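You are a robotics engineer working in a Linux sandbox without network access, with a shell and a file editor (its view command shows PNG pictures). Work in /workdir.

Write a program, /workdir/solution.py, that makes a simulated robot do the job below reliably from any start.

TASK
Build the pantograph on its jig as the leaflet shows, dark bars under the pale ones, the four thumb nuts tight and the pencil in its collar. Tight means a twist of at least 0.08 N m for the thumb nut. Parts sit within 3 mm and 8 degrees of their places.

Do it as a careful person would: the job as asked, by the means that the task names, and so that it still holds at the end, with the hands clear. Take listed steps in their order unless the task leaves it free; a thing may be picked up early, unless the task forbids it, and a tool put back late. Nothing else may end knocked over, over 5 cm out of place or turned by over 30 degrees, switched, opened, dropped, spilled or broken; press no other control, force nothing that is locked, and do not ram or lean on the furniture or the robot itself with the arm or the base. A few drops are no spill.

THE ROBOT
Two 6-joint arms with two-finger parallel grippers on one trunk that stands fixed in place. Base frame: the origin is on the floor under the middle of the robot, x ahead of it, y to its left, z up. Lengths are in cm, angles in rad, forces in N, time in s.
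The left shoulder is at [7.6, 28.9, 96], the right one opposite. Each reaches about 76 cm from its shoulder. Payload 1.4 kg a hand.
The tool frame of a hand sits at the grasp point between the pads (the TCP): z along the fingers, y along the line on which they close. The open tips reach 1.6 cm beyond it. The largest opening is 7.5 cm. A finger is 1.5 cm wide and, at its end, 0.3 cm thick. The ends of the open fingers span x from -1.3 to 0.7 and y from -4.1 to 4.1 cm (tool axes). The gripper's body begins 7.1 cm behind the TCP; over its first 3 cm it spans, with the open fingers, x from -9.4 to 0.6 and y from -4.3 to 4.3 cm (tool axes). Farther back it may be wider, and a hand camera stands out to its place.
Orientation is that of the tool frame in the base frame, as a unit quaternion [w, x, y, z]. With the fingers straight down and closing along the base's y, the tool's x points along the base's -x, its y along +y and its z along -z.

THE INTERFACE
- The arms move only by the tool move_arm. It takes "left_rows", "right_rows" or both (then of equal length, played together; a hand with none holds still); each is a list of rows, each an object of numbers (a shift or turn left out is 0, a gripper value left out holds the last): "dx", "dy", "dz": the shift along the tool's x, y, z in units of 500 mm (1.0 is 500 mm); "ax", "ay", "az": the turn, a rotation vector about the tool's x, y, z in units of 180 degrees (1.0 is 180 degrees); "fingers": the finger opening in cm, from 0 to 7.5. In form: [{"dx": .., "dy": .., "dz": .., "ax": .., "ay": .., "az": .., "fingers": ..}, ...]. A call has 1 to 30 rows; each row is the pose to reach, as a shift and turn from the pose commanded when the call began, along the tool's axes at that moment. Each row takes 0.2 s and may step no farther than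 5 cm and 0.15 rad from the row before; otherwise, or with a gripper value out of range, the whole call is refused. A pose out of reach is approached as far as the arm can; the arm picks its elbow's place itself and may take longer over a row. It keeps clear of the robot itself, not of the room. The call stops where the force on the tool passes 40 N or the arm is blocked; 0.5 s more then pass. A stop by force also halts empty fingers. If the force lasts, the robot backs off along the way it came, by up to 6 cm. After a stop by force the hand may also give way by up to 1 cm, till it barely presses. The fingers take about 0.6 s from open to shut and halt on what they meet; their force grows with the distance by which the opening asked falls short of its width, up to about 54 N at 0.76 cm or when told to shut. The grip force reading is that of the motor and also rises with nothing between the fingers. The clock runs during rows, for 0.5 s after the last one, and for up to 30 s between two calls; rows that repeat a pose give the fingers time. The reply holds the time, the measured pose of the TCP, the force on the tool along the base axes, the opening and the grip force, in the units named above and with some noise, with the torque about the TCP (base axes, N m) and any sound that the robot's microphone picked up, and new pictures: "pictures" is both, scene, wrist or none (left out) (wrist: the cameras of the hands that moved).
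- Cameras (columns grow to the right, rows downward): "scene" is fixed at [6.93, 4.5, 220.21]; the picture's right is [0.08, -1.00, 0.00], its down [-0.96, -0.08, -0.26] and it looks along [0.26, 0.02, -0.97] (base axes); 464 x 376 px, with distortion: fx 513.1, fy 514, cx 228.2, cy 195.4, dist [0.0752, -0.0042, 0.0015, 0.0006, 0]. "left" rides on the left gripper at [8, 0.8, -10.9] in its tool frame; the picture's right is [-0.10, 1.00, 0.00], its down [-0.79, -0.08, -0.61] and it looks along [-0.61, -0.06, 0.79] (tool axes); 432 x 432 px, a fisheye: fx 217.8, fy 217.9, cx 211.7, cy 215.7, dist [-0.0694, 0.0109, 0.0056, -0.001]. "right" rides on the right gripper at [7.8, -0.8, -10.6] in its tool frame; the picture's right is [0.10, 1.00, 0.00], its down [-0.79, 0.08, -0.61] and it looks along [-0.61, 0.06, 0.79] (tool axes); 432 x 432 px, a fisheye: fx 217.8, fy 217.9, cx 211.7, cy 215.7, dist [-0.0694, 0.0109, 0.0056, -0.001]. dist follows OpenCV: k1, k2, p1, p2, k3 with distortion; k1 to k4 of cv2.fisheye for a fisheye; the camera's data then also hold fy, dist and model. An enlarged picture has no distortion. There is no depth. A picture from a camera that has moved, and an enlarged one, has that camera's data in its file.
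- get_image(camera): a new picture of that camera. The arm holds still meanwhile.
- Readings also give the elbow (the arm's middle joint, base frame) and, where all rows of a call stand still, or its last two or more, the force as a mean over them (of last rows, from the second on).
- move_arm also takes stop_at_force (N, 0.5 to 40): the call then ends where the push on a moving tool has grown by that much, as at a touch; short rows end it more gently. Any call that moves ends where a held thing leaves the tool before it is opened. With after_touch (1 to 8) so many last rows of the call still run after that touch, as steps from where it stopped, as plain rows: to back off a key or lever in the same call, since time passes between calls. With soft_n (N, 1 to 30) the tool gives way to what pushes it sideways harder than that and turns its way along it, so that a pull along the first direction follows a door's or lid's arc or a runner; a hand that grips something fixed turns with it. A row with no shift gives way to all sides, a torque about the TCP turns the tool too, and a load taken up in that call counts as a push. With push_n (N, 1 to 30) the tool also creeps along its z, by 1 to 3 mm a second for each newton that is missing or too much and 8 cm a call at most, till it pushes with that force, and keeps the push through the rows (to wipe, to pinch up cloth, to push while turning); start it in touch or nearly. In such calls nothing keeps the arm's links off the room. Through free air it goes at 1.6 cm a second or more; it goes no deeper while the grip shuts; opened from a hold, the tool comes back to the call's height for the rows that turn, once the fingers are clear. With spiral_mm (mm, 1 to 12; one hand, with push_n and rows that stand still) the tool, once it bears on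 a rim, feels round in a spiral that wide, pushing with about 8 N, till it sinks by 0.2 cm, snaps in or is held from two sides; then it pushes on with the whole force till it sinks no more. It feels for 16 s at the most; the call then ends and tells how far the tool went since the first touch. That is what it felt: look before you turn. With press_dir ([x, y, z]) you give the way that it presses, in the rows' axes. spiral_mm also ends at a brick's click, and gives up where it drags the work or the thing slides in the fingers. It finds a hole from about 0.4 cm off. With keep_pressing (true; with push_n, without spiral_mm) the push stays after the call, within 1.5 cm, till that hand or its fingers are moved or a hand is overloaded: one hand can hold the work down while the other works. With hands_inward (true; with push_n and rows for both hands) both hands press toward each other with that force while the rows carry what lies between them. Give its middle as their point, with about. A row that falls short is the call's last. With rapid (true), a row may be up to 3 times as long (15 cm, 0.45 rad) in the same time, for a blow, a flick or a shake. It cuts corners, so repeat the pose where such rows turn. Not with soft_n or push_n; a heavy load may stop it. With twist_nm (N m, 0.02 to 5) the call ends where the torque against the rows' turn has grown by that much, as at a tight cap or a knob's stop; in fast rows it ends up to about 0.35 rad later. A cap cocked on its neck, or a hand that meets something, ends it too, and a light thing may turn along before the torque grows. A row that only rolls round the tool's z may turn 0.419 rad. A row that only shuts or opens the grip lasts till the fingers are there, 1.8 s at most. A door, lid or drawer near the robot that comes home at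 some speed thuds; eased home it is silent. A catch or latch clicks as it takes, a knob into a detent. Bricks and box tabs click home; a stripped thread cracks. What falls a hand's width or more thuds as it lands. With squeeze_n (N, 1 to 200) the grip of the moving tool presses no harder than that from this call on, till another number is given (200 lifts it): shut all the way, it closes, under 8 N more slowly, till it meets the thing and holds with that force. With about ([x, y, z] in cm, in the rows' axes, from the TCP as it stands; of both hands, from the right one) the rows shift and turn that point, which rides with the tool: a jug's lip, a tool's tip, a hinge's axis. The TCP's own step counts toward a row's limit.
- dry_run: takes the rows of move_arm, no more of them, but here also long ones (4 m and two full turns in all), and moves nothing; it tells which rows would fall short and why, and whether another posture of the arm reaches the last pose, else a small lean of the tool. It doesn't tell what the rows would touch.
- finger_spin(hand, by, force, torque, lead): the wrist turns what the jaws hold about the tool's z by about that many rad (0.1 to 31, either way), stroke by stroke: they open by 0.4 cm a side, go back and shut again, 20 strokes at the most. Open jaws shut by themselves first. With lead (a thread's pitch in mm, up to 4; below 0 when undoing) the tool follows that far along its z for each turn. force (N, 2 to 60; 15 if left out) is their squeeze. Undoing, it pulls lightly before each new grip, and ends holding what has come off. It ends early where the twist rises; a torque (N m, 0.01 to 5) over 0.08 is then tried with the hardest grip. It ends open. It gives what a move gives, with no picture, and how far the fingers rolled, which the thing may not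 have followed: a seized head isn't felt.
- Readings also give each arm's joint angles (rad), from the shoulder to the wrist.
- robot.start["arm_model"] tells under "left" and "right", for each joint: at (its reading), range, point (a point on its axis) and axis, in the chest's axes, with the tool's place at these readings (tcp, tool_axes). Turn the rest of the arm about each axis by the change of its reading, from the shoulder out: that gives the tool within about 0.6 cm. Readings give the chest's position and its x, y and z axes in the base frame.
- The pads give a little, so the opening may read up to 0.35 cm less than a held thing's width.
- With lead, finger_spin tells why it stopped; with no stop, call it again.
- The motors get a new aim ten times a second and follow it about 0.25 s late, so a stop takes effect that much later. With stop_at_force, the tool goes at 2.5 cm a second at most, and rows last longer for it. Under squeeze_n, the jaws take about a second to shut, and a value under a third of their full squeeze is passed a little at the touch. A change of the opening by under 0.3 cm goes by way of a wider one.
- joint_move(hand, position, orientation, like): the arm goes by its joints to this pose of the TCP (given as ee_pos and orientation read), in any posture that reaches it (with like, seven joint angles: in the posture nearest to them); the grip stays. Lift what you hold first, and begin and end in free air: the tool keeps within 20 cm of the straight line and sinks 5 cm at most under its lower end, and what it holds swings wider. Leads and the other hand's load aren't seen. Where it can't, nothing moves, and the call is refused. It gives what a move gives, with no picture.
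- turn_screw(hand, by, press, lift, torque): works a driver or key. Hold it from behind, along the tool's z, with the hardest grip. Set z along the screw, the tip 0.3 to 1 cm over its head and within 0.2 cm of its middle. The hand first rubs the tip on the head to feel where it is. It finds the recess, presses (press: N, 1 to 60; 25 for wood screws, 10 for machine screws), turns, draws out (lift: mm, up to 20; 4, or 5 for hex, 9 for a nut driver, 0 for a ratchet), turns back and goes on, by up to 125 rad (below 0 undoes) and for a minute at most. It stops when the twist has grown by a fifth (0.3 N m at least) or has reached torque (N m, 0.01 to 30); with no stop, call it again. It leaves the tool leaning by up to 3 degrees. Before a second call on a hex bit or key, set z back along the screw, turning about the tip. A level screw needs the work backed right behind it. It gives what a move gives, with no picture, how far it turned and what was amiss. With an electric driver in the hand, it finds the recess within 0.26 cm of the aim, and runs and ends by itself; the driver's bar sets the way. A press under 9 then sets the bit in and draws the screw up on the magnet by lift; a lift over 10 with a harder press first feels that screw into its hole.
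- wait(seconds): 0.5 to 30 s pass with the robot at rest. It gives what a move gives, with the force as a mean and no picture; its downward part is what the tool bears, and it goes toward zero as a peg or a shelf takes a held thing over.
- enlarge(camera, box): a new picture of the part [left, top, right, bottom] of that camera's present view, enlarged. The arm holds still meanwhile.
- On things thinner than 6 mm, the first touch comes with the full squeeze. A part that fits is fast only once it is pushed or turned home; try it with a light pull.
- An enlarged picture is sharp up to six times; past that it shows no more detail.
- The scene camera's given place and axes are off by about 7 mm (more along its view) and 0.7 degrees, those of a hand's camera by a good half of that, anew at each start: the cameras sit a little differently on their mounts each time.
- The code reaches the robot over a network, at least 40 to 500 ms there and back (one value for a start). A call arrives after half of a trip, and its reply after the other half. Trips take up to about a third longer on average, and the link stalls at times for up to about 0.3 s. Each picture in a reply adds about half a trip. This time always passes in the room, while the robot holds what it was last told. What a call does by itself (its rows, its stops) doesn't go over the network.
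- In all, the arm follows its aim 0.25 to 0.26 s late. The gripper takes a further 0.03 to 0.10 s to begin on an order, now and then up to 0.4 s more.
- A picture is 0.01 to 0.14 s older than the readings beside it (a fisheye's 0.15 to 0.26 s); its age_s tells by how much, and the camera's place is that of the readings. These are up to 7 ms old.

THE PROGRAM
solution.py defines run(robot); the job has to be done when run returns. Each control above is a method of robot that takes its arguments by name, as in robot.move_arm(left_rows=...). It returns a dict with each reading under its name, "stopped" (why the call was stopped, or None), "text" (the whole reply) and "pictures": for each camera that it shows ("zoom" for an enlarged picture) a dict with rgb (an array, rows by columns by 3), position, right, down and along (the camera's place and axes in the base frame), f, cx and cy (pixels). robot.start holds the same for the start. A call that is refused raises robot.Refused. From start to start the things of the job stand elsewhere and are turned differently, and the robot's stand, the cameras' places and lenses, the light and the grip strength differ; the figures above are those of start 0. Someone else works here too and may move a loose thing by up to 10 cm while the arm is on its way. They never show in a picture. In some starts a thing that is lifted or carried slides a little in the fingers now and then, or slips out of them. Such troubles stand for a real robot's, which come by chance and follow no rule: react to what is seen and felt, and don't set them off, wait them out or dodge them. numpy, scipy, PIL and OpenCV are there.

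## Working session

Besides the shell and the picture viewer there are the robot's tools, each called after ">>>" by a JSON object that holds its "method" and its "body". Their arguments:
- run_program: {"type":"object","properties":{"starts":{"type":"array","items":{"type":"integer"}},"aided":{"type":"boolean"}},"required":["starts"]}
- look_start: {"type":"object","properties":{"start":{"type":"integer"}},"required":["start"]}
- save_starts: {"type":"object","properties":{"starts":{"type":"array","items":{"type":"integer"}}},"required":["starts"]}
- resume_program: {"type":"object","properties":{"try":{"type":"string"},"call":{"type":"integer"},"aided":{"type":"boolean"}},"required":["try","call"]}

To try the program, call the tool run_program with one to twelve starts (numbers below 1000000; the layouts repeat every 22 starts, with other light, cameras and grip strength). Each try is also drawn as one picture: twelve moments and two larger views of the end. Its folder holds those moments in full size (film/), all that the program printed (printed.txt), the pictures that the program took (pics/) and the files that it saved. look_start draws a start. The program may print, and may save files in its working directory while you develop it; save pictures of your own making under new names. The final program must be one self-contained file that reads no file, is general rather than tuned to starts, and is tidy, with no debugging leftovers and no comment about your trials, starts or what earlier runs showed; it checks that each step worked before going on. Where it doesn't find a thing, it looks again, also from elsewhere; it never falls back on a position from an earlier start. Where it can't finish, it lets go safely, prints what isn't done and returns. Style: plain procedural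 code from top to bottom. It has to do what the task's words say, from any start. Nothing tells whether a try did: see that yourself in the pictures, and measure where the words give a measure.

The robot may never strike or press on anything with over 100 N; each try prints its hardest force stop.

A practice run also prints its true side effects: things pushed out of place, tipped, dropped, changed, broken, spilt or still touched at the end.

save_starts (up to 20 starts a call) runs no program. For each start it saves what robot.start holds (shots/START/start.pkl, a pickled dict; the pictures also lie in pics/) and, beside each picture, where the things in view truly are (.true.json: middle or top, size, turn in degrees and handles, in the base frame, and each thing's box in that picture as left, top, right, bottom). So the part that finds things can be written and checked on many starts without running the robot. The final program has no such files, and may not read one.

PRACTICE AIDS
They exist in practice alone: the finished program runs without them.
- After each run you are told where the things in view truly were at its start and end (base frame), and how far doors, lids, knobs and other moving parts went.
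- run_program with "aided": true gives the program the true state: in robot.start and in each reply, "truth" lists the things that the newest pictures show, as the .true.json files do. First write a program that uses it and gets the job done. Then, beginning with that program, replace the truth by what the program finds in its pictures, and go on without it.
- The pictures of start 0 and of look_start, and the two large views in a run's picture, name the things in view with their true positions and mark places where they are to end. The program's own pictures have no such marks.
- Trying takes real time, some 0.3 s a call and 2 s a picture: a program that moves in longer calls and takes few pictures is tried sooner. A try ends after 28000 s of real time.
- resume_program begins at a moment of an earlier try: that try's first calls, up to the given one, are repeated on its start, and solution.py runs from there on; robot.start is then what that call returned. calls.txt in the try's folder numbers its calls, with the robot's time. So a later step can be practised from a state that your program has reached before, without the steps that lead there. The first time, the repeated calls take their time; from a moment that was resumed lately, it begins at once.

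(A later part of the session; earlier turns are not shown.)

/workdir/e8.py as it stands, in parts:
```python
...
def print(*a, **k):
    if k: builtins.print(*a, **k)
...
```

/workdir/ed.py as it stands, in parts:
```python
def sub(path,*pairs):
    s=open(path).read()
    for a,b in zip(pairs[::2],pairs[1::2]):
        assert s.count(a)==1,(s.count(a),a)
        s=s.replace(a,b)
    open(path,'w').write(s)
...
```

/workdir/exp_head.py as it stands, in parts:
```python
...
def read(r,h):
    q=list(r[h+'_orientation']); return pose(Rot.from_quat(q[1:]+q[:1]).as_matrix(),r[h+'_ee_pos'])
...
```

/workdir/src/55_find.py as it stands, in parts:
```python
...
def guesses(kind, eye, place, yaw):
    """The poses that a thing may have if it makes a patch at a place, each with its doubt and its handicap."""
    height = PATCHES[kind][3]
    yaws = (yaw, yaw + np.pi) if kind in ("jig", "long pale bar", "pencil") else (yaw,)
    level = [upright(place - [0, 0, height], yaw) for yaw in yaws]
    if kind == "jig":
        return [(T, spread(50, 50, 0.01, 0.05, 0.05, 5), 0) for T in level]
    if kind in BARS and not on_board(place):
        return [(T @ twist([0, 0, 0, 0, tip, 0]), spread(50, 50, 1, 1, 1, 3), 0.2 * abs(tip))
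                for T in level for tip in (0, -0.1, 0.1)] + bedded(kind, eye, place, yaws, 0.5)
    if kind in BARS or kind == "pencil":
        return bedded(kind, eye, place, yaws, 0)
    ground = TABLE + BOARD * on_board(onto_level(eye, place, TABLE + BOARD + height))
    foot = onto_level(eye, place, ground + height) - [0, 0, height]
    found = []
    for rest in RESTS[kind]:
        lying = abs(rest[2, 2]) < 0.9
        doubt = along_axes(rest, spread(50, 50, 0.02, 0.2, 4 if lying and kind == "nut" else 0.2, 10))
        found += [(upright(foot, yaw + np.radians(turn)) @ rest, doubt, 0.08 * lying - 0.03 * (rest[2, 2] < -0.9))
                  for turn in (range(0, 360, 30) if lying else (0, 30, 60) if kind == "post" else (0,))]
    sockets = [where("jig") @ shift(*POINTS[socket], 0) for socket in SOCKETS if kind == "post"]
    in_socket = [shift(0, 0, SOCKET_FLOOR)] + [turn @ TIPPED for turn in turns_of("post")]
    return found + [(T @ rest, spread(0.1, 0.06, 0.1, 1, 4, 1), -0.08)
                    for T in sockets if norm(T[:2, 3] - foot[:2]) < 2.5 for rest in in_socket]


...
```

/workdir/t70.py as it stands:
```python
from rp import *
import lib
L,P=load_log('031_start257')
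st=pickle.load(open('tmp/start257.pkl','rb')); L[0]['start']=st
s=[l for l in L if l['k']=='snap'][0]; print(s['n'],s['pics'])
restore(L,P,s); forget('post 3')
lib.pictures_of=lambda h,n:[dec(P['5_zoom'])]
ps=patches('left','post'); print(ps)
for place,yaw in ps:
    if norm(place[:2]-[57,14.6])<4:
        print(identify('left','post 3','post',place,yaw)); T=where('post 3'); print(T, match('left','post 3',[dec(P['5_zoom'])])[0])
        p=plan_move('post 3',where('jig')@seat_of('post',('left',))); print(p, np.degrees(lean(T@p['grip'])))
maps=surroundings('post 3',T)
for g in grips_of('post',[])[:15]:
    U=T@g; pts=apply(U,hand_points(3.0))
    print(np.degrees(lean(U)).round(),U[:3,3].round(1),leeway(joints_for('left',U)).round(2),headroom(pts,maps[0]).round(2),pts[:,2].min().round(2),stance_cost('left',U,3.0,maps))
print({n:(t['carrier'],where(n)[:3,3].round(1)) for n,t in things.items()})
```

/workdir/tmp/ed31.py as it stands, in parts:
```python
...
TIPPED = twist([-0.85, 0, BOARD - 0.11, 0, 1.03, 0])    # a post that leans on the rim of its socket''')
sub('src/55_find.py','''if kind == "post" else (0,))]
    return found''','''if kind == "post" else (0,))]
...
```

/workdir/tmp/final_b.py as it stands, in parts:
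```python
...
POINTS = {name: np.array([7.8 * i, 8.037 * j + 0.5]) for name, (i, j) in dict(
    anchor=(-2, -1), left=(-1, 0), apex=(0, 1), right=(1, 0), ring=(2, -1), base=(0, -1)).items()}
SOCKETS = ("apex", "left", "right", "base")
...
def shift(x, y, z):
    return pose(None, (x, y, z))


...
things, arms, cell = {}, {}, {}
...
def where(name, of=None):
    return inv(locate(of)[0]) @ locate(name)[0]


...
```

>>> {"method": "resume_program", "body": {"try": "029_start257", "call": 261, "aided": true}}

```text
start 257: the program ran to its end; ended at 424 s after 18 calls; force stops 0; side effects: none; picture: runs/033_start257/film.png
truly, at the start (base frame, cm): pantograph jig middle [55.7, 7.0, 76.5], turned -90.0 degrees; pivot post middle [40.2, 10.8, 76.3], turned 36.0 degrees; pivot post middle [47.6, -23.9, 76.3], turned 81.0 degrees; pivot post middle [50.9, -20.1, 76.3], turned -113.0 degrees; pivot post middle [42.0, -18.2, 76.3], turned -62.0 degrees; long dark bar middle [53.6, 39.2, 75.7], turned 11.0 degrees; short dark bar middle [51.8, 49.0, 75.7], turned 11.0 degrees; short pale bar middle [54.5, 34.3, 75.7], turned 11.0 degrees; long pale bar middle [52.7, 44.1, 76.4], turned 11.0 degrees; red pencil stub middle [61.2, -15.8, 78.7], turned 96.0 degrees; thumb nut middle [70.5, -23.5, 74.7], turned 66.0 degrees; thumb nut middle [72.7, -18.4, 74.7], turned 59.0 degrees; thumb nut middle [55.7, -18.5, 74.7], turned 18.0 degrees; thumb nut middle [40.6, 0.7, 74.7], turned 139.0 degrees; bar rest middle [53.1, 41.7, 74.7], turned -79.0 degrees
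truly, at the end (base frame, cm): pantograph jig middle [55.7, 7.0, 76.5], turned -90.0 degrees; pivot post middle [56.2, 14.8, 77.5], turned 90.0 degrees; pivot post middle [56.2, -0.7, 77.5], turned 90.0 degrees; pivot post middle [48.2, 7.0, 77.5], turned -90.0 degrees; pivot post middle [64.2, 7.0, 77.5], turned 0.0 degrees; long dark bar middle [56.2, 14.8, 77.9], turned -44.0 degrees; short dark bar middle [51.8, 49.0, 75.7], turned 11.0 degrees; short pale bar middle [54.5, 34.3, 75.7], turned 11.0 degrees; long pale bar middle [52.7, 44.1, 76.4], turned 11.0 degrees; red pencil stub middle [61.2, -15.8, 78.7], turned 96.0 degrees; thumb nut middle [70.5, -23.5, 74.7], turned 66.0 degrees; thumb nut middle [72.7, -18.4, 74.7], turned 59.0 degrees; thumb nut middle [55.7, -18.5, 74.7], turned 18.0 degrees; thumb nut middle [40.6, 0.7, 74.7], turned 139.0 degrees; leaflet middle [80.6, 10.7, 87.3], turned -93.0 degrees; pencil block middle [61.2, -15.9, 76.0], turned 96.0 degrees
mounted {('post', ('apex',)): 'post 0', ('post', ('left',)): 'post 3', ('post', ('right',)): 'post 2', ('post', ('base',)): 'post 1', ('long dark bar', ('anchor', 'left', 'apex')): 'long dark bar'}
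```

```bash
cd /workdir; d=$(ls -dt runs/*/ | head -1); echo $d; grep -v -E "obs . jig|home" $d/say.txt | cut -c1-200
```

```text
runs/033_start257/
[0 0s] RESUME 263
[4 412s]   obs l long dark bar   met [0.72 0.73 0.73] d [ 0.    0.03 -0.  ] [ 0.  0. -0.] chi 0.5 at [56.55 14.56 77.6 ]
[4 412s] confirm long dark bar [0.04 0.01] ([56.2, 14.8], [77.6, 78.2], -44.0, 0)
[10 420s]   obs l post 2   met [0.68 0.69 0.69] d [ 0.18 -0.19  0.29] [-0.1 -0.1  0.1] chi 1.2 at [56.46 -0.99 75.19]
[10 420s] confirm post 2 [ 0.06 -0.  ] ([56.2, -0.7], [75.2, 79.7], 90.0, 0)
[11 420s]   obs l post 1   met [0.68 0.67 0.67] d [ 0.05 -0.05  0.16] [-0.1 -0.1  0. ] chi 0.6 at [48.48  6.83 75.2 ]
[11 420s] confirm post 1 [0.05 0.  ] ([48.2, 7.0], [75.2, 79.7], -90.0, 0)
[12 420s]   obs l long dark bar   met [0.68 0.69 0.69] d [ 0.01 -0.   -0.04] [-0.8 -0.1  0.1] chi 1.9 at [56.55 14.56 77.59]
[12 420s] confirm long dark bar [ 0.02 -0.01] ([56.2, 14.8], [77.6, 78.2], -44.0, 0)
[15 423s]   obs l post 0   met [0.65 0.65 0.67] d [ 0.07 -0.04  0.08] [ 0.5 -0.5 -0.2] chi 0.8 at [64.5   6.66 75.19]
[15 423s] confirm post 0 [0.06 0.  ] ([64.2, 7.0], [75.2, 79.7], 0.0, 0)
[16 423s]   obs l post 3   met [0.47 0.46 0.49] d [0.15 0.06 0.24] [-0.1 -0.   3.2] chi 2.3 at [56.55 14.53 75.19]
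[16 423s] confirm post 3 [ 0.02 -0.01] ([56.2, 14.8], [75.2, 79.7], 90.0, 0)
[17 423s]   obs l post 2   met [0.66 0.68 0.68] d [ 0.16 -0.14  0.23] [-0.2  0.   0.1] chi 1.1 at [56.46 -0.99 75.19]
[17 423s] confirm post 2 [ 0.06 -0.  ] ([56.2, -0.7], [75.2, 79.7], 90.0, 0)
[18 423s]   obs l post 1   met [0.67 0.67 0.66] d [ 0.07 -0.06  0.21] [-0.2 -0.1  0. ] chi 0.9 at [48.49  6.83 75.2 ]
[18 423s] confirm post 1 [0.05 0.  ] ([48.2, 7.0], [75.2, 79.7], -90.0, 0)
[18 423s] wall 22.0945405960083 cpu 2.172970331
```

```bash
cd /workdir; python3 - <<'EOF'
from ed import *
sub('src/55_find.py','''    sockets = [where("jig") @ shift(*POINTS[socket], 0) for socket in SOCKETS if kind == "post"]
''','''    sockets = [where("jig") @ shift(*POINTS[socket], 0) for socket in SOCKETS
               if kind == "post" and (kind, (socket,)) not in cell["mounted"]]
''')
EOF
./mk.sh; python3 t70.py | sed -n 3,8p; python3 fin.py; python3 smoke.py; cp solution.py tmp/final_c.py; cp -r src tmp/src_034; diff tmp/final_b.py solution.py; python3 -m pyflakes solution.py 2>&1 | head; grep -n -E "say\(|truth|open\(|pickle|DEV" solution.py; wc -l solution.py
```

```text
True
[[ 0.502  0.011  0.865 55.667]
 [-0.006  1.    -0.009 14.546]
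 [-0.865 -0.001  0.502 75.913]
 [ 0.     0.     0.     1.   ]] 0.4725294820752108
{'cost': np.float64(10.282205134309777), 'name': 'post 3', 'hand': 'left', 'grip': array([[ 0.   ,  0.   ,  1.   , -1.115],
1999 lines, longest 120 0 over 120
smoke ok after 52 calls
28,29c28,29
< STEPS = ([("post", (point,)) for point in SOCKETS] + list(BARS.items())
<          + [("nut", (point,)) for point in SOCKETS] + [("pencil", ("ring",))])
---
> NUTS = [("nut", (point,)) for point in SOCKETS]
> STEPS = [("post", (point,)) for point in SOCKETS] + list(BARS.items()) + NUTS + [("pencil", ("ring",))]
344a345
> TIPPED = twist([-0.85, 0, BOARD - 0.11, 0, 1.03, 0])    # a post that leans on the rim of its socket
577d577
<     cell["tight"].discard(name)
689c689
<     cell.update(robot=robot, doubt=np.zeros((0, 0)), unknowns={}, pictures={}, mounted={}, tight=set(), used=Counter(),
---
>     cell.update(robot=robot, doubt=np.zeros((0, 0)), unknowns={}, pictures={}, mounted={}, used=Counter(),
946c946
< def observe(hand, name, pics, strays=(0, 1, 4)):
---
> def observe(hand, name, pics, strays=(0, 1, 4), margin=0.0):
955c955
<     seen = score > (SEEN_IN_HAND if things[name]["carrier"] in arms else SEEN)
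---
>     seen = score - margin > (SEEN_IN_HAND if things[name]["carrier"] in arms else SEEN)
1152c1152,1156
<     return found
---
>     sockets = [where("jig") @ shift(*POINTS[socket], 0) for socket in SOCKETS
>                if kind == "post" and (kind, (socket,)) not in cell["mounted"]]
>     in_socket = [shift(0, 0, SOCKET_FLOOR)] + [turn @ TIPPED for turn in turns_of("post")]
>     return found + [(T @ rest, spread(0.1, 0.06, 0.1, 1, 4, 1), -0.08)
>                     for T in sockets if norm(T[:2, 3] - foot[:2]) < 2.5 for rest in in_socket]
1409c1413
<     rests = [rest for rest in RESTS[kind] if rest[2, 2] > start[2, 2] - 0.4]
---
>     rests = [rest for rest in RESTS[kind] if rest[2, 2] > start[2, 2] - 0.55]
1664a1669,1705
> def confirm(hand, step):
>     """Checks, if need be from further places, that a mounted part sits in its seat; if not, it counts as loose.
> 
>     A post must fit clearly, since one that has tipped away from the camera has nearly the same outline.
>     """
>     name, seen = cell["mounted"][step], False
>     place = (where("jig") @ seat_of(*step))[:2, 3]
>     for offset in (None, (0, 0), (-6, 14), (-6, -14)):
>         if offset:
>             hand = overlook(place + offset)
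>             look_round(hand)
>         if look_at(hand, name, margin=0.1 * (step[0] == "post")):
>             seen = True
>             beside, over = off_seat(name, step[1])
>             if beside < 0.45 and over < 0.4:
>                 return hand
>     del cell["mounted"][step]
>     if seen:
>         hand_over(name, None, stray(name) / 4)
>     else:
>         forget(name)
>     raise Mishap(name + " isn't in its seat")
> 
> 
> def take_stock():
>     """Checks from above where the jig is and that the uppermost parts on it are in place; seeks what was lost."""
>     hand = overlook(where("jig")[:2, 3])
>     if not look_at(hand, "jig"):
>         hand = find_jig(where("jig")[:2, 3])
>     for k, step in enumerate(STEPS):
>         covered = any(set(step[1]) & set(later[1]) for later in STEPS[k + 1:] if later in cell["mounted"])
>         if step in cell["mounted"] and not covered:
>             hand = confirm(hand, step)
>     if "last_seen" in cell:
>         search(cell.pop("last_seen"), lambda: not missing())
> 
> 
1666c1707,1710
<     """Brings a held part into its seat; where it meets an edge, it is rocked, or lifted and set in anew."""
---
>     """Brings a held part into its seat; where it meets an edge, it is rocked, or lifted and set in anew.
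> 
>     A bar that binds with the studs well through it is left to settle, since lifting it could pull out the posts.
>     """
1692c1736
<         return beside < 0.45 and over < height + play
---
>         return beside < 0.45 and over < max(height + play, 1.0 * (kind in BARS))
1720a1765,1768
>         if kind in BARS:
>             take_stock()
>             park(other(hand))
>             travel(hand, backed(hand, goal(), 3.5))
1724,1744d1771
< def confirm(hand, step):
<     """Checks, if need be from further places, that a mounted part sits in its seat; if not, it counts as loose."""
<     name, seen = cell["mounted"][step], False
<     place = (where("jig") @ seat_of(*step))[:2, 3]
<     for offset in (None, (0, 0), (-6, 14), (-6, -14)):
<         if offset:
<             hand = overlook(place + offset)
<             look_round(hand)
<         if look_at(hand, name):
<             seen = True
<             beside, over = off_seat(name, step[1])
<             if beside < 0.45 and over < 0.4:
<                 return hand
<     del cell["mounted"][step]
<     if seen:
<         hand_over(name, None, stray(name) / 4)
<     else:
<         forget(name)
<     raise Mishap(name + " isn't in its seat")
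< 
< 
1799a1827,1831
> def screwed(step):
>     """How far a step's nut is screwed on: not at all, "caught" by some two turns, or "tight"."""
>     return step in cell["mounted"] and things[cell["mounted"][step]].get("screwed")
> 
> 
1820,1821c1852,1856
<     """Turns a nut stroke by stroke till it is down on the bar and resists, then tries it with twice the twist asked."""
<     name = cell["mounted"][step]
---
>     """Turns a nut stroke by stroke till it is down on the bar and resists, then tries it with twice the twist asked.
> 
>     So low, a fingertip could lever the bar's other end off a bare stud. Till all nuts have caught, it stops early.
>     """
>     name, all_caught = cell["mounted"][step], all(screwed(nut) for nut in NUTS if nut != step)
1828c1863,1864
<         return pinch([*where(name)[:2, 3], where("jig")[2, 3] + NUT_TIGHT + 0.55 + height], yaw, tilt)
---
>         over_bar = np.clip(gap() + 0.38, 0.55, 0.95) + height
>         return pinch([*where(name)[:2, 3], where("jig")[2, 3] + NUT_TIGHT + over_bar], yaw, tilt)
1870c1906
<         if tight:
---
>         if tight or (gap() < 0.42 and not all_caught):
1872c1908
<     else:
---
>     if not tight:
1875,1876c1911,1913
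<     expect(tight and gap() < 0.3, name + " isn't tight yet")
<     cell["tight"].add(name)
---
>     expect(gap() < (0.3 if tight else 0.53), name + " isn't far enough down its thread")
>     expect(tight or not all_caught, name + " isn't tight yet")
>     things[name]["screwed"] = "tight" if tight else "caught"
1918,1925c1955,1959
< def take_stock():
<     """Checks from above where the jig is and that the uppermost parts on it are in place; seeks what was lost."""
<     hand = overlook(where("jig")[:2, 3])
<     if not look_at(hand, "jig"):
<         hand = find_jig(where("jig")[:2, 3])
<     for k, step in enumerate(STEPS):
<         covered = any(set(step[1]) & set(later[1]) for later in STEPS[k + 1:] if later in cell["mounted"])
<         if step in cell["mounted"] and not covered:
---
> def inspect_bars():
>     """Checks that the upper bars still lie on their studs under the nuts."""
>     hand = nearer_hand(where("jig")[:3, 3])
>     for step in BARS.items():
>         if "pale" in step[0]:
1927,1928d1960
<     if "last_seen" in cell:
<         search(cell.pop("last_seen"), lambda: not missing())
1932,1933c1964,1966
<     return [step for step in STEPS if step not in cell["mounted"]
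<             or (step[0] == "nut" and cell["mounted"][step] not in cell["tight"])]
---
>     """The steps that are left, in the order in which to take them."""
>     steps = [step for step in STEPS if step not in cell["mounted"] or (step in NUTS and screwed(step) != "tight")]
>     return sorted(steps, key=lambda step: (step[0] == "pencil", screwed(step) == "caught"))
1958a1992,1993
>     if not undone():
>         attempt(inspect_bars)
python3.13: No module named pyflakes
1999 solution.py
```

```bash
cd /workdir; cmp solution.py tmp/final_c.py && echo same; python3 - <<'EOF'
import os,re,ast,builtins
used=sorted({int(d.split('start')[1]) for d in os.listdir('runs') if 'start' in d})
print(max(used))
un=[222,224,225,226,228,231,235,236,237,238,239,240,242,243,245,249,251,252,254,255,256,263,258,260]
print('layouts not in unaided runs',sorted(set(range(22))-{n%22 for n in un}))
src=open('solution.py').read(); t=ast.parse(src)
bound=set(dir(builtins))
for n in ast.walk(t):
    if isinstance(n,ast.Name) and not isinstance(n.ctx,ast.Load): bound.add(n.id)
    if isinstance(n,(ast.FunctionDef,ast.ClassDef)): bound.add(n.name)
    if isinstance(n,ast.arg): bound.add(n.arg)
    if isinstance(n,ast.alias): bound.add(n.asname or n.name)
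    if isinstance(n,ast.ExceptHandler): bound.add(n.name)
print('undefined',{n.id for n in ast.walk(t) if isinstance(n,ast.Name)}-bound)
EOF
```

```text
same
263
layouts not in unaided runs []
undefined set()
```

>>> {"method": "run_program", "body": {"starts": [264,266,268,270,272,274,276,278,279,280,282,284]}}

```text
start 264: the program ran to its end; ended at 1872 s after 1019 calls; force stops 0; side effects: none; picture: runs/034_start264/film.png
truly, at the start (base frame, cm): pantograph jig middle [45.7, -3.0, 76.5], turned -90.0 degrees; pivot post middle [61.1, -36.0, 76.3], turned 0.0 degrees; pivot post middle [27.4, -21.7, 76.3], turned -33.0 degrees; pivot post middle [61.8, -16.8, 76.3], turned 169.0 degrees; pivot post middle [42.0, -26.7, 76.3], turned -129.0 degrees; long dark bar middle [39.1, 29.3, 75.7], turned 9.0 degrees; short dark bar middle [37.5, 39.2, 75.7], turned 9.0 degrees; short pale bar middle [40.0, 24.4, 75.7], turned 9.0 degrees; long pale bar middle [38.3, 34.2, 76.4], turned 9.0 degrees; red pencil stub middle [59.7, -26.3, 78.7], turned 117.0 degrees; thumb nut middle [30.1, -8.2, 74.7], turned 99.0 degrees; thumb nut middle [33.5, -25.5, 74.7], turned -172.0 degrees; thumb nut middle [48.8, -29.0, 74.7], turned -79.0 degrees; thumb nut middle [30.0, -2.9, 74.7], turned -134.0 degrees; bar rest middle [38.7, 31.8, 74.7], turned -81.0 degrees; pencil block middle [59.7, -26.4, 76.0], turned 117.0 degrees
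truly, at the end (base frame, cm): pantograph jig middle [45.7, -3.0, 76.5], turned -90.0 degrees; pivot post middle [54.2, -3.0, 77.5], turned 0.0 degrees; pivot post middle [38.2, -3.0, 77.5], turned 179.0 degrees; pivot post middle [46.2, -10.7, 77.5], turned 178.0 degrees; long dark bar middle [46.2, 4.7, 77.9], turned -44.0 degrees; short dark bar middle [42.2, -6.9, 77.9], turned -44.0 degrees; short pale bar middle [42.2, 0.9, 78.5], turned 44.0 degrees; long pale bar middle [46.2, -10.8, 79.2], turned -136.0 degrees; red pencil stub middle [38.1, -18.5, 80.2], turned 118.0 degrees; thumb nut middle [46.2, 4.8, 79.5], turned 122.0 degrees; thumb nut middle [38.2, -3.0, 79.5], turned -141.0 degrees; thumb nut middle [46.2, -10.7, 79.5], turned -55.0 degrees; thumb nut middle [54.2, -3.0, 79.5], turned -153.0 degrees; bar rest middle [38.7, 31.8, 74.7], turned -81.0 degrees; address label middle [49.2, 54.5, 81.5], turned -90.0 degrees; label feeder middle [51.8, 54.5, 77.7], turned -90.0 degrees

start 266: the program ran to its end; ended at 1939 s after 1087 calls; force stops 0; side effects: none; picture: runs/034_start266/film.png
truly, at the start (base frame, cm): pantograph jig middle [55.7, -23.0, 76.5], turned -90.0 degrees; pivot post middle [39.0, -19.9, 76.3], turned -111.0 degrees; pivot post middle [39.5, -57.1, 76.3], turned -34.0 degrees; pivot post middle [70.2, -41.2, 76.3], turned 113.0 degrees; pivot post middle [50.0, -46.5, 76.3], turned 15.0 degrees; long dark bar middle [51.8, 10.9, 75.7], turned 33.0 degrees; short dark bar middle [46.4, 19.3, 75.7], turned 33.0 degrees; short pale bar middle [54.5, 6.7, 75.7], turned 33.0 degrees; long pale bar middle [49.1, 15.1, 76.4], turned 33.0 degrees; red pencil stub middle [73.3, -48.2, 78.7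], turned 112.0 degrees; thumb nut middle [55.3, -47.6, 74.7], turned -5.0 degrees; thumb nut middle [45.7, -52.1, 74.7], turned 23.0 degrees; thumb nut middle [39.8, -24.2, 74.7], turned -42.0 degrees; thumb nut middle [64.7, -47.5, 74.7], turned -154.0 degrees; address label middle [59.2, 34.5, 81.5], turned -90.0 degrees; red tape gun middle [56.1, 48.2, 76.9], turned 5.0 degrees
truly, at the end (base frame, cm): pantograph jig middle [55.7, -23.0, 76.5], turned -90.0 degrees; pivot post middle [56.2, -15.3, 77.5], turned -92.0 degrees; pivot post middle [64.2, -23.0, 77.5], turned -1.0 degrees; pivot post middle [48.2, -23.0, 77.5], turned 89.0 degrees; pivot post middle [56.2, -30.8, 77.5], turned -1.0 degrees; long dark bar middle [56.2, -15.2, 77.9], turned -44.0 degrees; short dark bar middle [52.2, -26.9, 77.9], turned -44.0 degrees; short pale bar middle [52.2, -19.1, 78.5], turned 44.0 degrees; long pale bar middle [56.1, -30.8, 79.2], turned -136.0 degrees; red pencil stub middle [48.1, -38.5, 80.2], turned 107.0 degrees; thumb nut middle [56.2, -15.3, 79.5], turned 28.0 degrees; thumb nut middle [56.2, -30.8, 79.5], turned 59.0 degrees; thumb nut middle [64.2, -23.0, 79.5], turned -47.0 degrees; thumb nut middle [48.2, -23.0, 79.5], turned -131.0 degrees; address label middle [59.2, 34.5, 81.5], turned -90.0 degrees; brown carton back bottom flap middle [43.8, 67.5, 75.1], turned to 0.0 degrees (shut 90.0, open 0.0)
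truly, parts that move: brown carton right bottom flap turns from 90 (shut) to 0 (open) degrees: -0 at the start, -0 to -0 on the way, -0 at the end; brown carton back bottom flap turns from 90 (shut) to 0 (open) degrees: 0 at the start, 0 to 0 on the way, 0 at the end

start 268: the program ran to its end; ended at 2130 s after 1067 calls; force stops 0; side effects: none; picture: runs/034_start268/film.png
truly, at the start (base frame, cm): pantograph jig middle [45.7, -3.0, 76.5], turned -90.0 degrees; pivot post middle [68.9, -37.0, 76.3], turned -145.0 degrees; pivot post middle [34.1, -37.5, 76.3], turned -143.0 degrees; pivot post middle [50.4, -37.2, 76.3], turned 180.0 degrees; pivot post middle [71.2, -33.1, 76.3], turned -74.0 degrees; long dark bar middle [42.4, 30.2, 75.7], turned -24.0 degrees; short dark bar middle [46.5, 39.3, 75.7], turned -24.0 degrees; short pale bar middle [40.3, 25.7, 75.7], turned -24.0 degrees; long pale bar middle [44.4, 34.8, 76.4], turned -24.0 degrees; red pencil stub middle [53.9, -25.6, 78.7], turned 91.0 degrees; thumb nut middle [52.3, -31.3, 74.7], turned -161.0 degrees; thumb nut middle [60.8, -25.3, 74.7], turned 46.0 degrees; thumb nut middle [40.3, -28.4, 74.7], turned 62.0 degrees; thumb nut middle [29.3, -31.0, 74.7], turned -169.0 degrees; pencil block middle [53.9, -25.7, 76.0], turned 91.0 degrees; bar rest middle [43.4, 32.5, 74.7], turned -114.0 degrees
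truly, at the end (base frame, cm): pantograph jig middle [45.7, -3.0, 76.5], turned -90.0 degrees; pivot post middle [46.2, -10.8, 77.5], turned 180.0 degrees; pivot post middle [46.2, 4.8, 77.5], turned -93.0 degrees; pivot post middle [54.2, -3.0, 77.5], turned -180.0 degrees; pivot post middle [38.2, -3.0, 77.5], turned -90.0 degrees; long dark bar middle [46.2, 4.8, 77.9], turned -44.0 degrees; short dark bar middle [42.2, -6.9, 77.9], turned -44.0 degrees; short pale bar middle [42.2, 0.9, 78.5], turned 44.0 degrees; long pale bar middle [46.1, -10.8, 79.2], turned -136.0 degrees; red pencil stub middle [38.2, -18.5, 80.2], turned 111.0 degrees; thumb nut middle [38.2, -3.0, 79.5], turned -48.0 degrees; thumb nut middle [46.2, 4.8, 79.5], turned 85.0 degrees; thumb nut middle [54.2, -3.0, 79.5], turned 96.0 degrees; thumb nut middle [46.2, -10.8, 79.5], turned -137.0 degrees; bar rest middle [43.4, 32.5, 74.7], turned -114.0 degrees; address label middle [49.2, 54.5, 81.5], turned -90.0 degrees
Trouble: a pose is out of reach

start 270: the program ran to its end; ended at 1994 s after 1124 calls; force stops 0; side effects: none; picture: runs/034_start270/film.png
truly, at the start (base frame, cm): pantograph jig middle [45.7, -3.0, 76.5], turned -90.0 degrees; pivot post middle [60.4, -10.5, 76.3], turned -165.0 degrees; pivot post middle [46.1, -33.7, 76.3], turned 62.0 degrees; pivot post middle [70.9, -31.1, 76.3], turned -162.0 degrees; pivot post middle [44.7, -29.8, 76.3], turned -37.0 degrees; long dark bar middle [46.3, 28.2, 75.7], turned -29.0 degrees; short dark bar middle [51.2, 37.0, 75.7], turned -29.0 degrees; short pale bar middle [43.9, 23.8, 75.7], turned -29.0 degrees; long pale bar middle [48.7, 32.6, 76.4], turned -29.0 degrees; red pencil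 stub middle [58.3, -27.8, 78.7], turned 58.0 degrees; thumb nut middle [44.2, -25.5, 74.7], turned 174.0 degrees; thumb nut middle [65.9, -33.6, 74.7], turned 18.0 degrees; thumb nut middle [28.7, -5.1, 74.7], turned 121.0 degrees; thumb nut middle [50.4, -31.2, 74.7], turned 29.0 degrees; bar rest middle [47.5, 30.4, 74.7], turned -119.0 degrees; pencil block middle [58.3, -27.8, 76.0], turned 58.0 degrees
truly, at the end (base frame, cm): pantograph jig middle [45.7, -3.0, 76.5], turned -90.0 degrees; pivot post middle [54.2, -3.0, 77.5], turned 180.0 degrees; pivot post middle [46.2, -10.7, 77.5], turned 88.0 degrees; pivot post middle [38.2, -3.0, 77.5], turned 180.0 degrees; long dark bar middle [46.2, 4.8, 77.9], turned -44.0 degrees; short dark bar middle [42.2, -6.9, 77.9], turned -44.0 degrees; short pale bar middle [42.2, 0.9, 78.5], turned 44.0 degrees; long pale bar middle [46.2, -10.8, 79.2], turned -136.0 degrees; red pencil stub middle [38.1, -18.5, 80.2], turned 73.0 degrees; thumb nut middle [46.2, -10.7, 79.5], turned -160.0 degrees; thumb nut middle [38.2, -3.0, 79.5], turned 63.0 degrees; thumb nut middle [46.2, 4.8, 79.5], turned 136.0 degrees; thumb nut middle [54.2, -3.0, 79.5], turned 55.0 degrees; address label middle [49.2, 54.5, 81.5], turned -90.0 degrees; bar rest middle [47.5, 30.4, 74.7], turned -119.0 degrees; label feeder middle [51.8, 54.5, 77.7], turned -90.0 degrees
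Trouble: nut 0 isn't between the fingers
Trouble: stopped in row 2 (right hand): the held thing left the tool
Trouble: stopped in row 1 (right hand): the held thing left the tool

start 272: the program ran to its end; ended at 1594 s after 926 calls; force stops 0; side effects: none; picture: runs/034_start272/film.png
truly, at the start (base frame, cm): pantograph jig middle [45.7, 27.0, 76.5], turned -90.0 degrees; pivot post middle [28.4, 21.6, 76.3], turned 6.0 degrees; pivot post middle [47.8, -1.8, 76.3], turned -13.0 degrees; pivot post middle [60.6, 28.1, 76.3], turned 113.0 degrees; pivot post middle [30.3, 13.3, 76.3], turned 157.0 degrees; long dark bar middle [42.7, 57.4, 75.7], turned -9.0 degrees; short dark bar middle [44.2, 67.3, 75.7], turned -9.0 degrees; short pale bar middle [41.9, 52.5, 75.7], turned -9.0 degrees; long pale bar middle [40.7, 63.5, 76.4], turned -9.0 degrees; red pencil stub middle [49.4, 3.5, 78.7], turned 98.0 degrees; thumb nut middle [60.9, 14.9, 74.7], turned -85.0 degrees; thumb nut middle [35.1, -2.2, 74.7], turned 128.0 degrees; thumb nut middle [49.2, -7.9, 74.7], turned -135.0 degrees; thumb nut middle [55.5, 0.6, 74.7], turned 111.0 degrees; bar rest middle [43.1, 59.9, 74.7], turned -99.0 degrees; pencil block middle [49.4, 3.4, 76.0], turned 98.0 degrees
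truly, at the end (base frame, cm): pantograph jig middle [45.7, 27.0, 76.5], turned -90.0 degrees; pivot post middle [46.2, 19.3, 77.5], turned 88.0 degrees; pivot post middle [38.2, 27.0, 77.5], turned 88.0 degrees; pivot post middle [54.2, 27.0, 77.5], turned 177.0 degrees; long dark bar middle [46.2, 34.8, 77.9], turned -44.0 degrees; short dark bar middle [42.2, 23.1, 77.9], turned -44.0 degrees; short pale bar middle [42.2, 30.9, 78.5], turned 44.0 degrees; long pale bar middle [46.1, 19.3, 79.2], turned -137.0 degrees; red pencil stub middle [38.1, 11.6, 80.2], turned 101.0 degrees; thumb nut middle [38.2, 27.0, 79.5], turned -88.0 degrees; thumb nut middle [54.2, 27.0, 79.5], turned 173.0 degrees; thumb nut middle [46.2, 19.3, 79.5], turned -101.0 degrees; thumb nut middle [46.2, 34.7, 79.5], turned 147.0 degrees; bar rest middle [43.1, 59.9, 74.7], turned -99.0 degrees
Trouble: nut 1 can't be taken this way

start 274: the program ran to its end; ended at 4312 s after 2281 calls; force stops 0; side effects: none; picture: runs/034_start274/film.png
truly, at the start (base frame, cm): pantograph jig middle [45.7, -3.0, 76.5], turned -90.0 degrees; pivot post middle [54.3, -36.1, 76.3], turned 42.0 degrees; pivot post middle [33.0, -31.7, 76.3], turned -53.0 degrees; pivot post middle [65.1, -34.3, 76.3], turned -60.0 degrees; pivot post middle [58.9, -34.8, 76.3], turned 132.0 degrees; long dark bar middle [50.3, 25.8, 75.7], turned 8.0 degrees; short dark bar middle [48.9, 35.7, 75.7], turned 8.0 degrees; short pale bar middle [51.0, 20.9, 75.7], turned 8.0 degrees; long pale bar middle [49.6, 30.8, 76.4], turned 8.0 degrees; red pencil stub middle [49.7, -28.3, 78.7], turned 80.0 degrees; thumb nut middle [31.6, -25.1, 74.7], turned -138.0 degrees; thumb nut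 middle [30.7, -5.1, 74.7], turned 93.0 degrees; thumb nut middle [55.3, -40.0, 74.7], turned -84.0 degrees; thumb nut middle [37.9, -36.5, 74.7], turned -148.0 degrees; address label middle [49.2, 54.5, 81.5], turned -90.0 degrees; bar rest middle [50.0, 28.3, 74.7], turned -82.0 degrees
truly, at the end (base frame, cm): pantograph jig middle [45.7, -3.0, 76.5], turned -90.0 degrees; pivot post middle [44.6, 3.4, 78.3], turned 77.0 degrees; pivot post middle [51.0, -5.8, 78.3], turned -90.0 degrees; pivot post middle [44.9, -15.2, 78.4], turned -81.0 degrees; pivot post middle [38.2, -3.0, 77.5], turned 90.0 degrees; long dark bar middle [44.6, 3.4, 78.7], turned -55.0 degrees; short dark bar middle [41.9, -10.5, 77.7], turned -58.0 degrees; short pale bar middle [39.9, 0.7, 78.1], turned 31.0 degrees; long pale bar middle [44.5, -15.0, 80.1], turned -123.0 degrees; red pencil stub middle [49.7, -28.3, 78.7], turned 80.0 degrees; thumb nut middle [30.1, -0.2, 74.7], turned -98.0 degrees; thumb nut middle [44.5, 3.4, 80.7], turned -70.0 degrees; thumb nut middle [55.3, -40.0, 74.7], turned -84.0 degrees; thumb nut middle [50.7, -5.8, 80.8], turned -154.0 degrees; address label middle [49.2, 54.5, 81.5], turned -90.0 degrees; pencil block middle [49.7, -28.4, 76.0], turned 80.0 degrees
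Trouble: stopped in row 8 (left hand): the held thing left the tool
Trouble: nut 3 doesn't go in
Trouble: nut 0 isn't in its seat
Trouble: long pale bar isn't in its seat
Trouble: nut 2 isn't in its seat
Trouble: short pale bar isn't in its seat
Trouble: short pale bar isn't where it was
Trouble: long dark bar isn't in its seat
Trouble: post 3 isn't in its seat
Trouble: post 2 isn't in its seat
Trouble: short dark bar isn't in its seat
Trouble: no post is to be seen
Trouble: post 0 isn't in its seat
Trouble: no post is to be seen
Trouble: no post is to be seen
Trouble: no post is to be seen
Trouble: no post is to be seen
Trouble: no post is to be seen
Trouble: no post is to be seen
Trouble: no post is to be seen
Trouble: no post is to be seen
Trouble: no post is to be seen
Trouble: no post is to be seen
Not done: post at apex
Not done: post at left
Not done: post at right
Not done: long dark bar at anchor and left and apex
Not done: short dark bar at base and right
Not done: short pale bar at left and base
Not done: long pale bar at apex and right and ring
Not done: nut at apex
Not done: nut at left
Not done: nut at right
Not done: nut at base
Not done: pencil at ring

start 276: the program ran to its end; ended at 1865 s after 983 calls; force stops 0; side effects: none; picture: runs/034_start276/film.png
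truly, at the start (base frame, cm): pantograph jig middle [49.9, -19.2, 76.5], turned 87.0 degrees; pivot post middle [35.1, -45.3, 76.3], turned -138.0 degrees; pivot post middle [33.2, -19.8, 76.3], turned -57.0 degrees; pivot post middle [43.3, -41.6, 76.3], turned -120.0 degrees; pivot post middle [42.9, -47.6, 76.3], turned 155.0 degrees; long dark bar middle [51.4, 13.2, 75.7], turned 28.0 degrees; short dark bar middle [46.7, 22.1, 75.7], turned 28.0 degrees; short pale bar middle [53.8, 8.8, 75.7], turned 28.0 degrees; long pale bar middle [49.1, 17.6, 76.4], turned 28.0 degrees; red pencil stub middle [69.1, -47.2, 78.7], turned 115.0 degrees; thumb nut middle [66.1, -17.7, 74.7], turned 97.0 degrees; thumb nut middle [35.8, -53.9, 74.7], turned 3.0 degrees; thumb nut middle [30.8, -33.0, 74.7], turned 138.0 degrees; thumb nut middle [60.3, -47.0, 74.7], turned 75.0 degrees; address label middle [54.2, 39.5, 81.5], turned -90.0 degrees; label feeder middle [56.8, 39.5, 77.7], turned -90.0 degrees
truly, at the end (base frame, cm): pantograph jig middle [49.9, -19.2, 76.5], turned 87.0 degrees; pivot post middle [57.4, -19.6, 77.5], turned -93.0 degrees; pivot post middle [49.0, -26.9, 77.5], turned -95.0 degrees; pivot post middle [49.8, -11.4, 77.5], turned -96.0 degrees; pivot post middle [41.4, -18.8, 77.5], turned 177.0 degrees; long dark bar middle [49.0, -26.9, 77.9], turned -47.0 degrees; short dark bar middle [53.6, -15.5, 77.9], turned 133.0 degrees; short pale bar middle [53.2, -23.3, 78.5], turned 41.0 degrees; long pale bar middle [49.8, -11.5, 79.2], turned 41.0 degrees; red pencil stub middle [58.1, -4.2, 80.2], turned 161.0 degrees; thumb nut middle [57.4, -19.6, 79.5], turned 100.0 degrees; thumb nut middle [49.0, -26.9, 79.5], turned 53.0 degrees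; thumb nut middle [41.4, -18.8, 79.5], turned 150.0 degrees; thumb nut middle [49.8, -11.4, 79.5], turned 119.0 degrees; red tape gun middle [51.1, 53.2, 76.9], turned 5.0 degrees; label feeder middle [56.8, 39.5, 77.7], turned -90.0 degrees

start 278: the program ran to its end; ended at 1956 s after 997 calls; force stops 0; side effects: none; picture: runs/034_start278/film.png
truly, at the start (base frame, cm): pantograph jig middle [45.7, -3.0, 76.5], turned -90.0 degrees; pivot post middle [41.9, -31.1, 76.3], turned -125.0 degrees; pivot post middle [53.3, -33.1, 76.3], turned 8.0 degrees; pivot post middle [68.6, -31.6, 76.3], turned -58.0 degrees; pivot post middle [61.3, -14.3, 76.3], turned -174.0 degrees; long dark bar middle [46.2, 27.7, 75.7], turned 14.0 degrees; short dark bar middle [43.7, 37.4, 75.7], turned 14.0 degrees; short pale bar middle [47.4, 22.9, 75.7], turned 14.0 degrees; long pale bar middle [44.8, 34.1, 76.4], turned -165.0 degrees; red pencil stub middle [59.1, -34.8, 78.7], turned 71.0 degrees; thumb nut middle [40.8, -37.8, 74.7], turned -17.0 degrees; thumb nut middle [66.8, -22.5, 74.7], turned -60.0 degrees; thumb nut middle [30.2, -3.8, 74.7], turned -128.0 degrees; thumb nut middle [41.9, -26.5, 74.7], turned -77.0 degrees; bar rest middle [45.6, 30.2, 74.7], turned -76.0 degrees; pencil block middle [59.1, -34.9, 76.0], turned 71.0 degrees
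truly, at the end (base frame, cm): pantograph jig middle [45.7, -3.0, 76.5], turned -90.0 degrees; pivot post middle [46.2, 4.7, 77.5], turned -93.0 degrees; pivot post middle [54.2, -3.0, 77.5], turned 0.0 degrees; pivot post middle [38.2, -3.0, 77.5], turned -1.0 degrees; pivot post middle [46.2, -10.7, 77.5], turned 178.0 degrees; long dark bar middle [46.2, 4.7, 77.9], turned -44.0 degrees; short dark bar middle [42.2, -6.9, 77.9], turned -44.0 degrees; short pale bar middle [42.2, 0.9, 78.5], turned 44.0 degrees; long pale bar middle [46.2, -10.8, 79.2], turned -136.0 degrees; red pencil stub middle [38.1, -18.4, 80.2], turned 94.0 degrees; thumb nut middle [46.2, 4.7, 79.5], turned 38.0 degrees; thumb nut middle [38.2, -3.0, 79.5], turned -21.0 degrees; thumb nut middle [54.2, -3.0, 79.5], turned -146.0 degrees; thumb nut middle [46.2, -10.7, 79.5], turned -60.0 degrees; bar rest middle [45.6, 30.2, 74.7], turned -76.0 degrees; address label middle [49.2, 54.5, 81.5], turned -90.0 degrees

start 279: the program ran to its end; ended at 2784 s after 1169 calls; force stops 0; side effects: none; picture: runs/034_start279/film.png
truly, at the start (base frame, cm): pantograph jig middle [55.7, 7.0, 76.5], turned -90.0 degrees; pivot post middle [40.2, 10.8, 76.3], turned 36.0 degrees; pivot post middle [47.6, -23.9, 76.3], turned 81.0 degrees; pivot post middle [50.9, -20.1, 76.3], turned -113.0 degrees; pivot post middle [42.0, -18.2, 76.3], turned -62.0 degrees; long dark bar middle [53.6, 39.2, 75.7], turned 11.0 degrees; short dark bar middle [51.8, 49.0, 75.7], turned 11.0 degrees; short pale bar middle [54.5, 34.3, 75.7], turned 11.0 degrees; long pale bar middle [52.7, 44.1, 76.4], turned 11.0 degrees; thumb nut middle [70.5, -23.5, 74.7], turned 66.0 degrees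; thumb nut middle [72.7, -18.4, 74.7], turned 59.0 degrees; thumb nut middle [55.7, -18.5, 74.7], turned 18.0 degrees; thumb nut middle [40.6, 0.7, 74.7], turned 139.0 degrees; bar rest middle [53.1, 41.7, 74.7], turned -79.0 degrees
truly, at the end (base frame, cm): pantograph jig middle [55.7, 7.0, 76.5], turned -90.0 degrees; pivot post middle [56.2, -0.8, 77.5], turned 91.0 degrees; pivot post middle [48.2, 7.0, 77.5], turned -90.0 degrees; pivot post middle [64.2, 7.0, 77.5], turned -1.0 degrees; long dark bar middle [56.2, 14.7, 77.9], turned -44.0 degrees; short dark bar middle [52.2, 3.1, 77.9], turned -44.0 degrees; short pale bar middle [52.2, 10.9, 78.5], turned 44.0 degrees; long pale bar middle [56.2, -0.8, 79.2], turned -136.0 degrees; red pencil stub middle [48.1, -8.4, 80.2], turned 115.0 degrees; thumb nut middle [56.2, -0.8, 79.5], turned 97.0 degrees; thumb nut middle [48.2, 7.0, 79.5], turned 105.0 degrees; thumb nut middle [56.2, 14.8, 79.5], turned 69.0 degrees; thumb nut middle [64.2, 7.0, 79.5], turned 173.0 degrees; bar rest middle [52.7, 41.6, 74.7], turned -79.0 degrees; address label middle [59.2, 64.5, 81.5], turned -90.0 degrees

start 280: the program ran to its end; ended at 2521 s after 1227 calls; force stops 0; side effects: none; picture: runs/034_start280/film.png
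truly, at the start (base frame, cm): pantograph jig middle [55.7, -8.0, 76.5], turned -90.0 degrees; pivot post middle [50.3, -39.6, 76.3], turned 108.0 degrees; pivot post middle [37.9, -28.6, 76.3], turned 111.0 degrees; pivot post middle [45.2, -37.9, 76.3], turned -43.0 degrees; pivot post middle [38.2, -33.0, 76.3], turned 44.0 degrees; long dark bar middle [60.6, 24.1, 75.7], turned 32.0 degrees; short dark bar middle [55.3, 32.7, 75.7], turned 32.0 degrees; short pale bar middle [63.2, 19.9, 75.7], turned 32.0 degrees; long pale bar middle [58.0, 28.4, 76.4], turned 32.0 degrees; red pencil stub middle [70.9, -38.1, 78.7], turned 61.0 degrees; thumb nut middle [39.8, -8.6, 74.7], turned -95.0 degrees; thumb nut middle [51.6, -31.7, 74.7], turned 140.0 degrees; thumb nut middle [57.0, -37.5, 74.7], turned -15.0 degrees; thumb nut middle [44.4, -32.1, 74.7], turned -57.0 degrees; address label middle [59.2, 49.5, 81.5], turned -90.0 degrees; label feeder middle [61.8, 49.5, 77.7], turned -90.0 degrees
truly, at the end (base frame, cm): pantograph jig middle [55.7, -8.0, 76.5], turned -90.0 degrees; pivot post middle [56.2, -15.8, 77.5], turned 88.0 degrees; pivot post middle [56.2, -0.2, 77.5], turned 90.0 degrees; pivot post middle [64.2, -8.0, 77.5], turned 0.0 degrees; pivot post middle [48.2, -8.0, 77.5], turned 90.0 degrees; long dark bar middle [56.2, -0.3, 77.9], turned -44.0 degrees; short dark bar middle [52.2, -11.9, 77.9], turned -44.0 degrees; short pale bar middle [52.2, -4.1, 78.5], turned -136.0 degrees; long pale bar middle [56.2, -15.8, 79.2], turned -136.0 degrees; red pencil stub middle [48.2, -23.5, 80.2], turned 72.0 degrees; thumb nut middle [56.2, -0.2, 79.5], turned -81.0 degrees; thumb nut middle [56.2, -15.8, 79.5], turned 154.0 degrees;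 thumb nut middle [64.2, -8.0, 79.5], turned 9.0 degrees; thumb nut middle [48.2, -8.0, 79.5], turned -27.0 degrees; address label middle [59.2, 49.5, 81.5], turned -90.0 degrees; label feeder middle [61.8, 49.5, 77.7], turned -90.0 degrees

start 282: the program ran to its end; ended at 2103 s after 1123 calls; force stops 0; side effects: none; picture: runs/034_start282/film.png
truly, at the start (base frame, cm): pantograph jig middle [50.7, -3.0, 76.5], turned -90.0 degrees; pivot post middle [63.2, -30.6, 76.3], turned 132.0 degrees; pivot post middle [41.7, -27.2, 76.3], turned 141.0 degrees; pivot post middle [32.0, -36.8, 76.3], turned -144.0 degrees; pivot post middle [39.9, -37.6, 76.3], turned 40.0 degrees; long dark bar middle [51.3, 27.0, 75.7], turned -32.0 degrees; short dark bar middle [56.7, 35.4, 75.7], turned -32.0 degrees; short pale bar middle [48.6, 22.8, 75.7], turned -32.0 degrees; long pale bar middle [54.0, 31.2, 76.4], turned -32.0 degrees; red pencil stub middle [55.7, -31.1, 78.7], turned 115.0 degrees; thumb nut middle [35.2, 1.0, 74.7], turned -58.0 degrees; thumb nut middle [37.6, -25.8, 74.7], turned 88.0 degrees; thumb nut middle [75.5, -34.5, 74.7], turned -123.0 degrees; thumb nut middle [35.8, -7.5, 74.7], turned -161.0 degrees; address label middle [54.2, 54.5, 81.5], turned -90.0 degrees; bar rest middle [52.7, 29.1, 74.7], turned -122.0 degrees
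truly, at the end (base frame, cm): pantograph jig middle [50.7, -3.0, 76.5], turned -90.0 degrees; pivot post middle [43.2, -3.0, 77.5], turned 90.0 degrees; pivot post middle [51.2, -10.8, 77.5], turned 179.0 degrees; pivot post middle [59.2, -3.0, 77.5], turned 90.0 degrees; long dark bar middle [51.2, 4.7, 77.9], turned -44.0 degrees; short dark bar middle [47.2, -6.9, 77.9], turned -44.0 degrees; short pale bar middle [47.2, 0.9, 78.5], turned -136.0 degrees; long pale bar middle [51.1, -10.8, 79.2], turned -136.0 degrees; red pencil stub middle [43.1, -18.5, 80.2], turned 140.0 degrees; thumb nut middle [51.2, 4.8, 79.5], turned -51.0 degrees; thumb nut middle [51.2, -10.8, 79.5], turned 110.0 degrees; thumb nut middle [43.2, -3.0, 79.5], turned -95.0 degrees; thumb nut middle [59.2, -3.0, 79.5], turned -169.0 degrees; address label middle [54.2, 54.5, 81.5], turned -90.0 degrees; bar rest middle [52.6, 29.1, 74.7], turned -122.0 degrees; pencil block middle [55.9, -31.2, 76.0], turned 116.0 degrees

start 284: the program ran to its end; ended at 1619 s after 890 calls; force stops 0; side effects: none; picture: runs/034_start284/film.png
truly, at the start (base frame, cm): pantograph jig middle [45.7, 27.0, 76.5], turned -90.0 degrees; pivot post middle [31.1, 24.1, 76.3], turned -161.0 degrees; pivot post middle [27.8, 18.8, 76.3], turned 7.0 degrees; pivot post middle [50.7, 2.7, 76.3], turned 149.0 degrees; pivot post middle [60.4, 30.5, 76.3], turned 100.0 degrees; long dark bar middle [38.9, 58.1, 75.7], turned -3.0 degrees; short dark bar middle [39.5, 68.0, 75.7], turned -3.0 degrees; short pale bar middle [38.6, 53.1, 75.7], turned -3.0 degrees; long pale bar middle [40.0, 64.1, 76.4], turned 178.0 degrees; red pencil stub middle [53.6, -4.5, 78.7], turned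 85.0 degrees; thumb nut middle [36.7, -7.9, 74.7], turned -61.0 degrees; thumb nut middle [37.9, -3.2, 74.7], turned 159.0 degrees; thumb nut middle [31.0, 8.4, 74.7], turned -150.0 degrees; thumb nut middle [29.4, 13.5, 74.7], turned -37.0 degrees; pencil block middle [53.6, -4.6, 76.0], turned 85.0 degrees; bar rest middle [39.1, 60.6, 74.7], turned -93.0 degrees
truly, at the end (base frame, cm): pantograph jig middle [45.7, 27.0, 76.5], turned -90.0 degrees; pivot post middle [54.2, 27.0, 77.5], turned 178.0 degrees; pivot post middle [46.2, 19.2, 77.5], turned -180.0 degrees; pivot post middle [38.2, 27.0, 77.5], turned 88.0 degrees; long dark bar middle [46.2, 34.8, 77.9], turned -44.0 degrees; short dark bar middle [42.2, 23.1, 77.9], turned -44.0 degrees; short pale bar middle [42.2, 30.9, 78.5], turned 44.0 degrees; long pale bar middle [46.3, 19.2, 79.2], turned -135.0 degrees; red pencil stub middle [38.4, 11.4, 80.2], turned 107.0 degrees; thumb nut middle [46.2, 19.2, 79.5], turned -27.0 degrees; thumb nut middle [54.2, 27.0, 79.5], turned -160.0 degrees; thumb nut middle [38.2, 27.0, 79.5], turned -154.0 degrees; thumb nut middle [46.2, 34.8, 79.5], turned 35.0 degrees; bar rest middle [39.1, 60.6, 74.7], turned -93.0 degrees
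```

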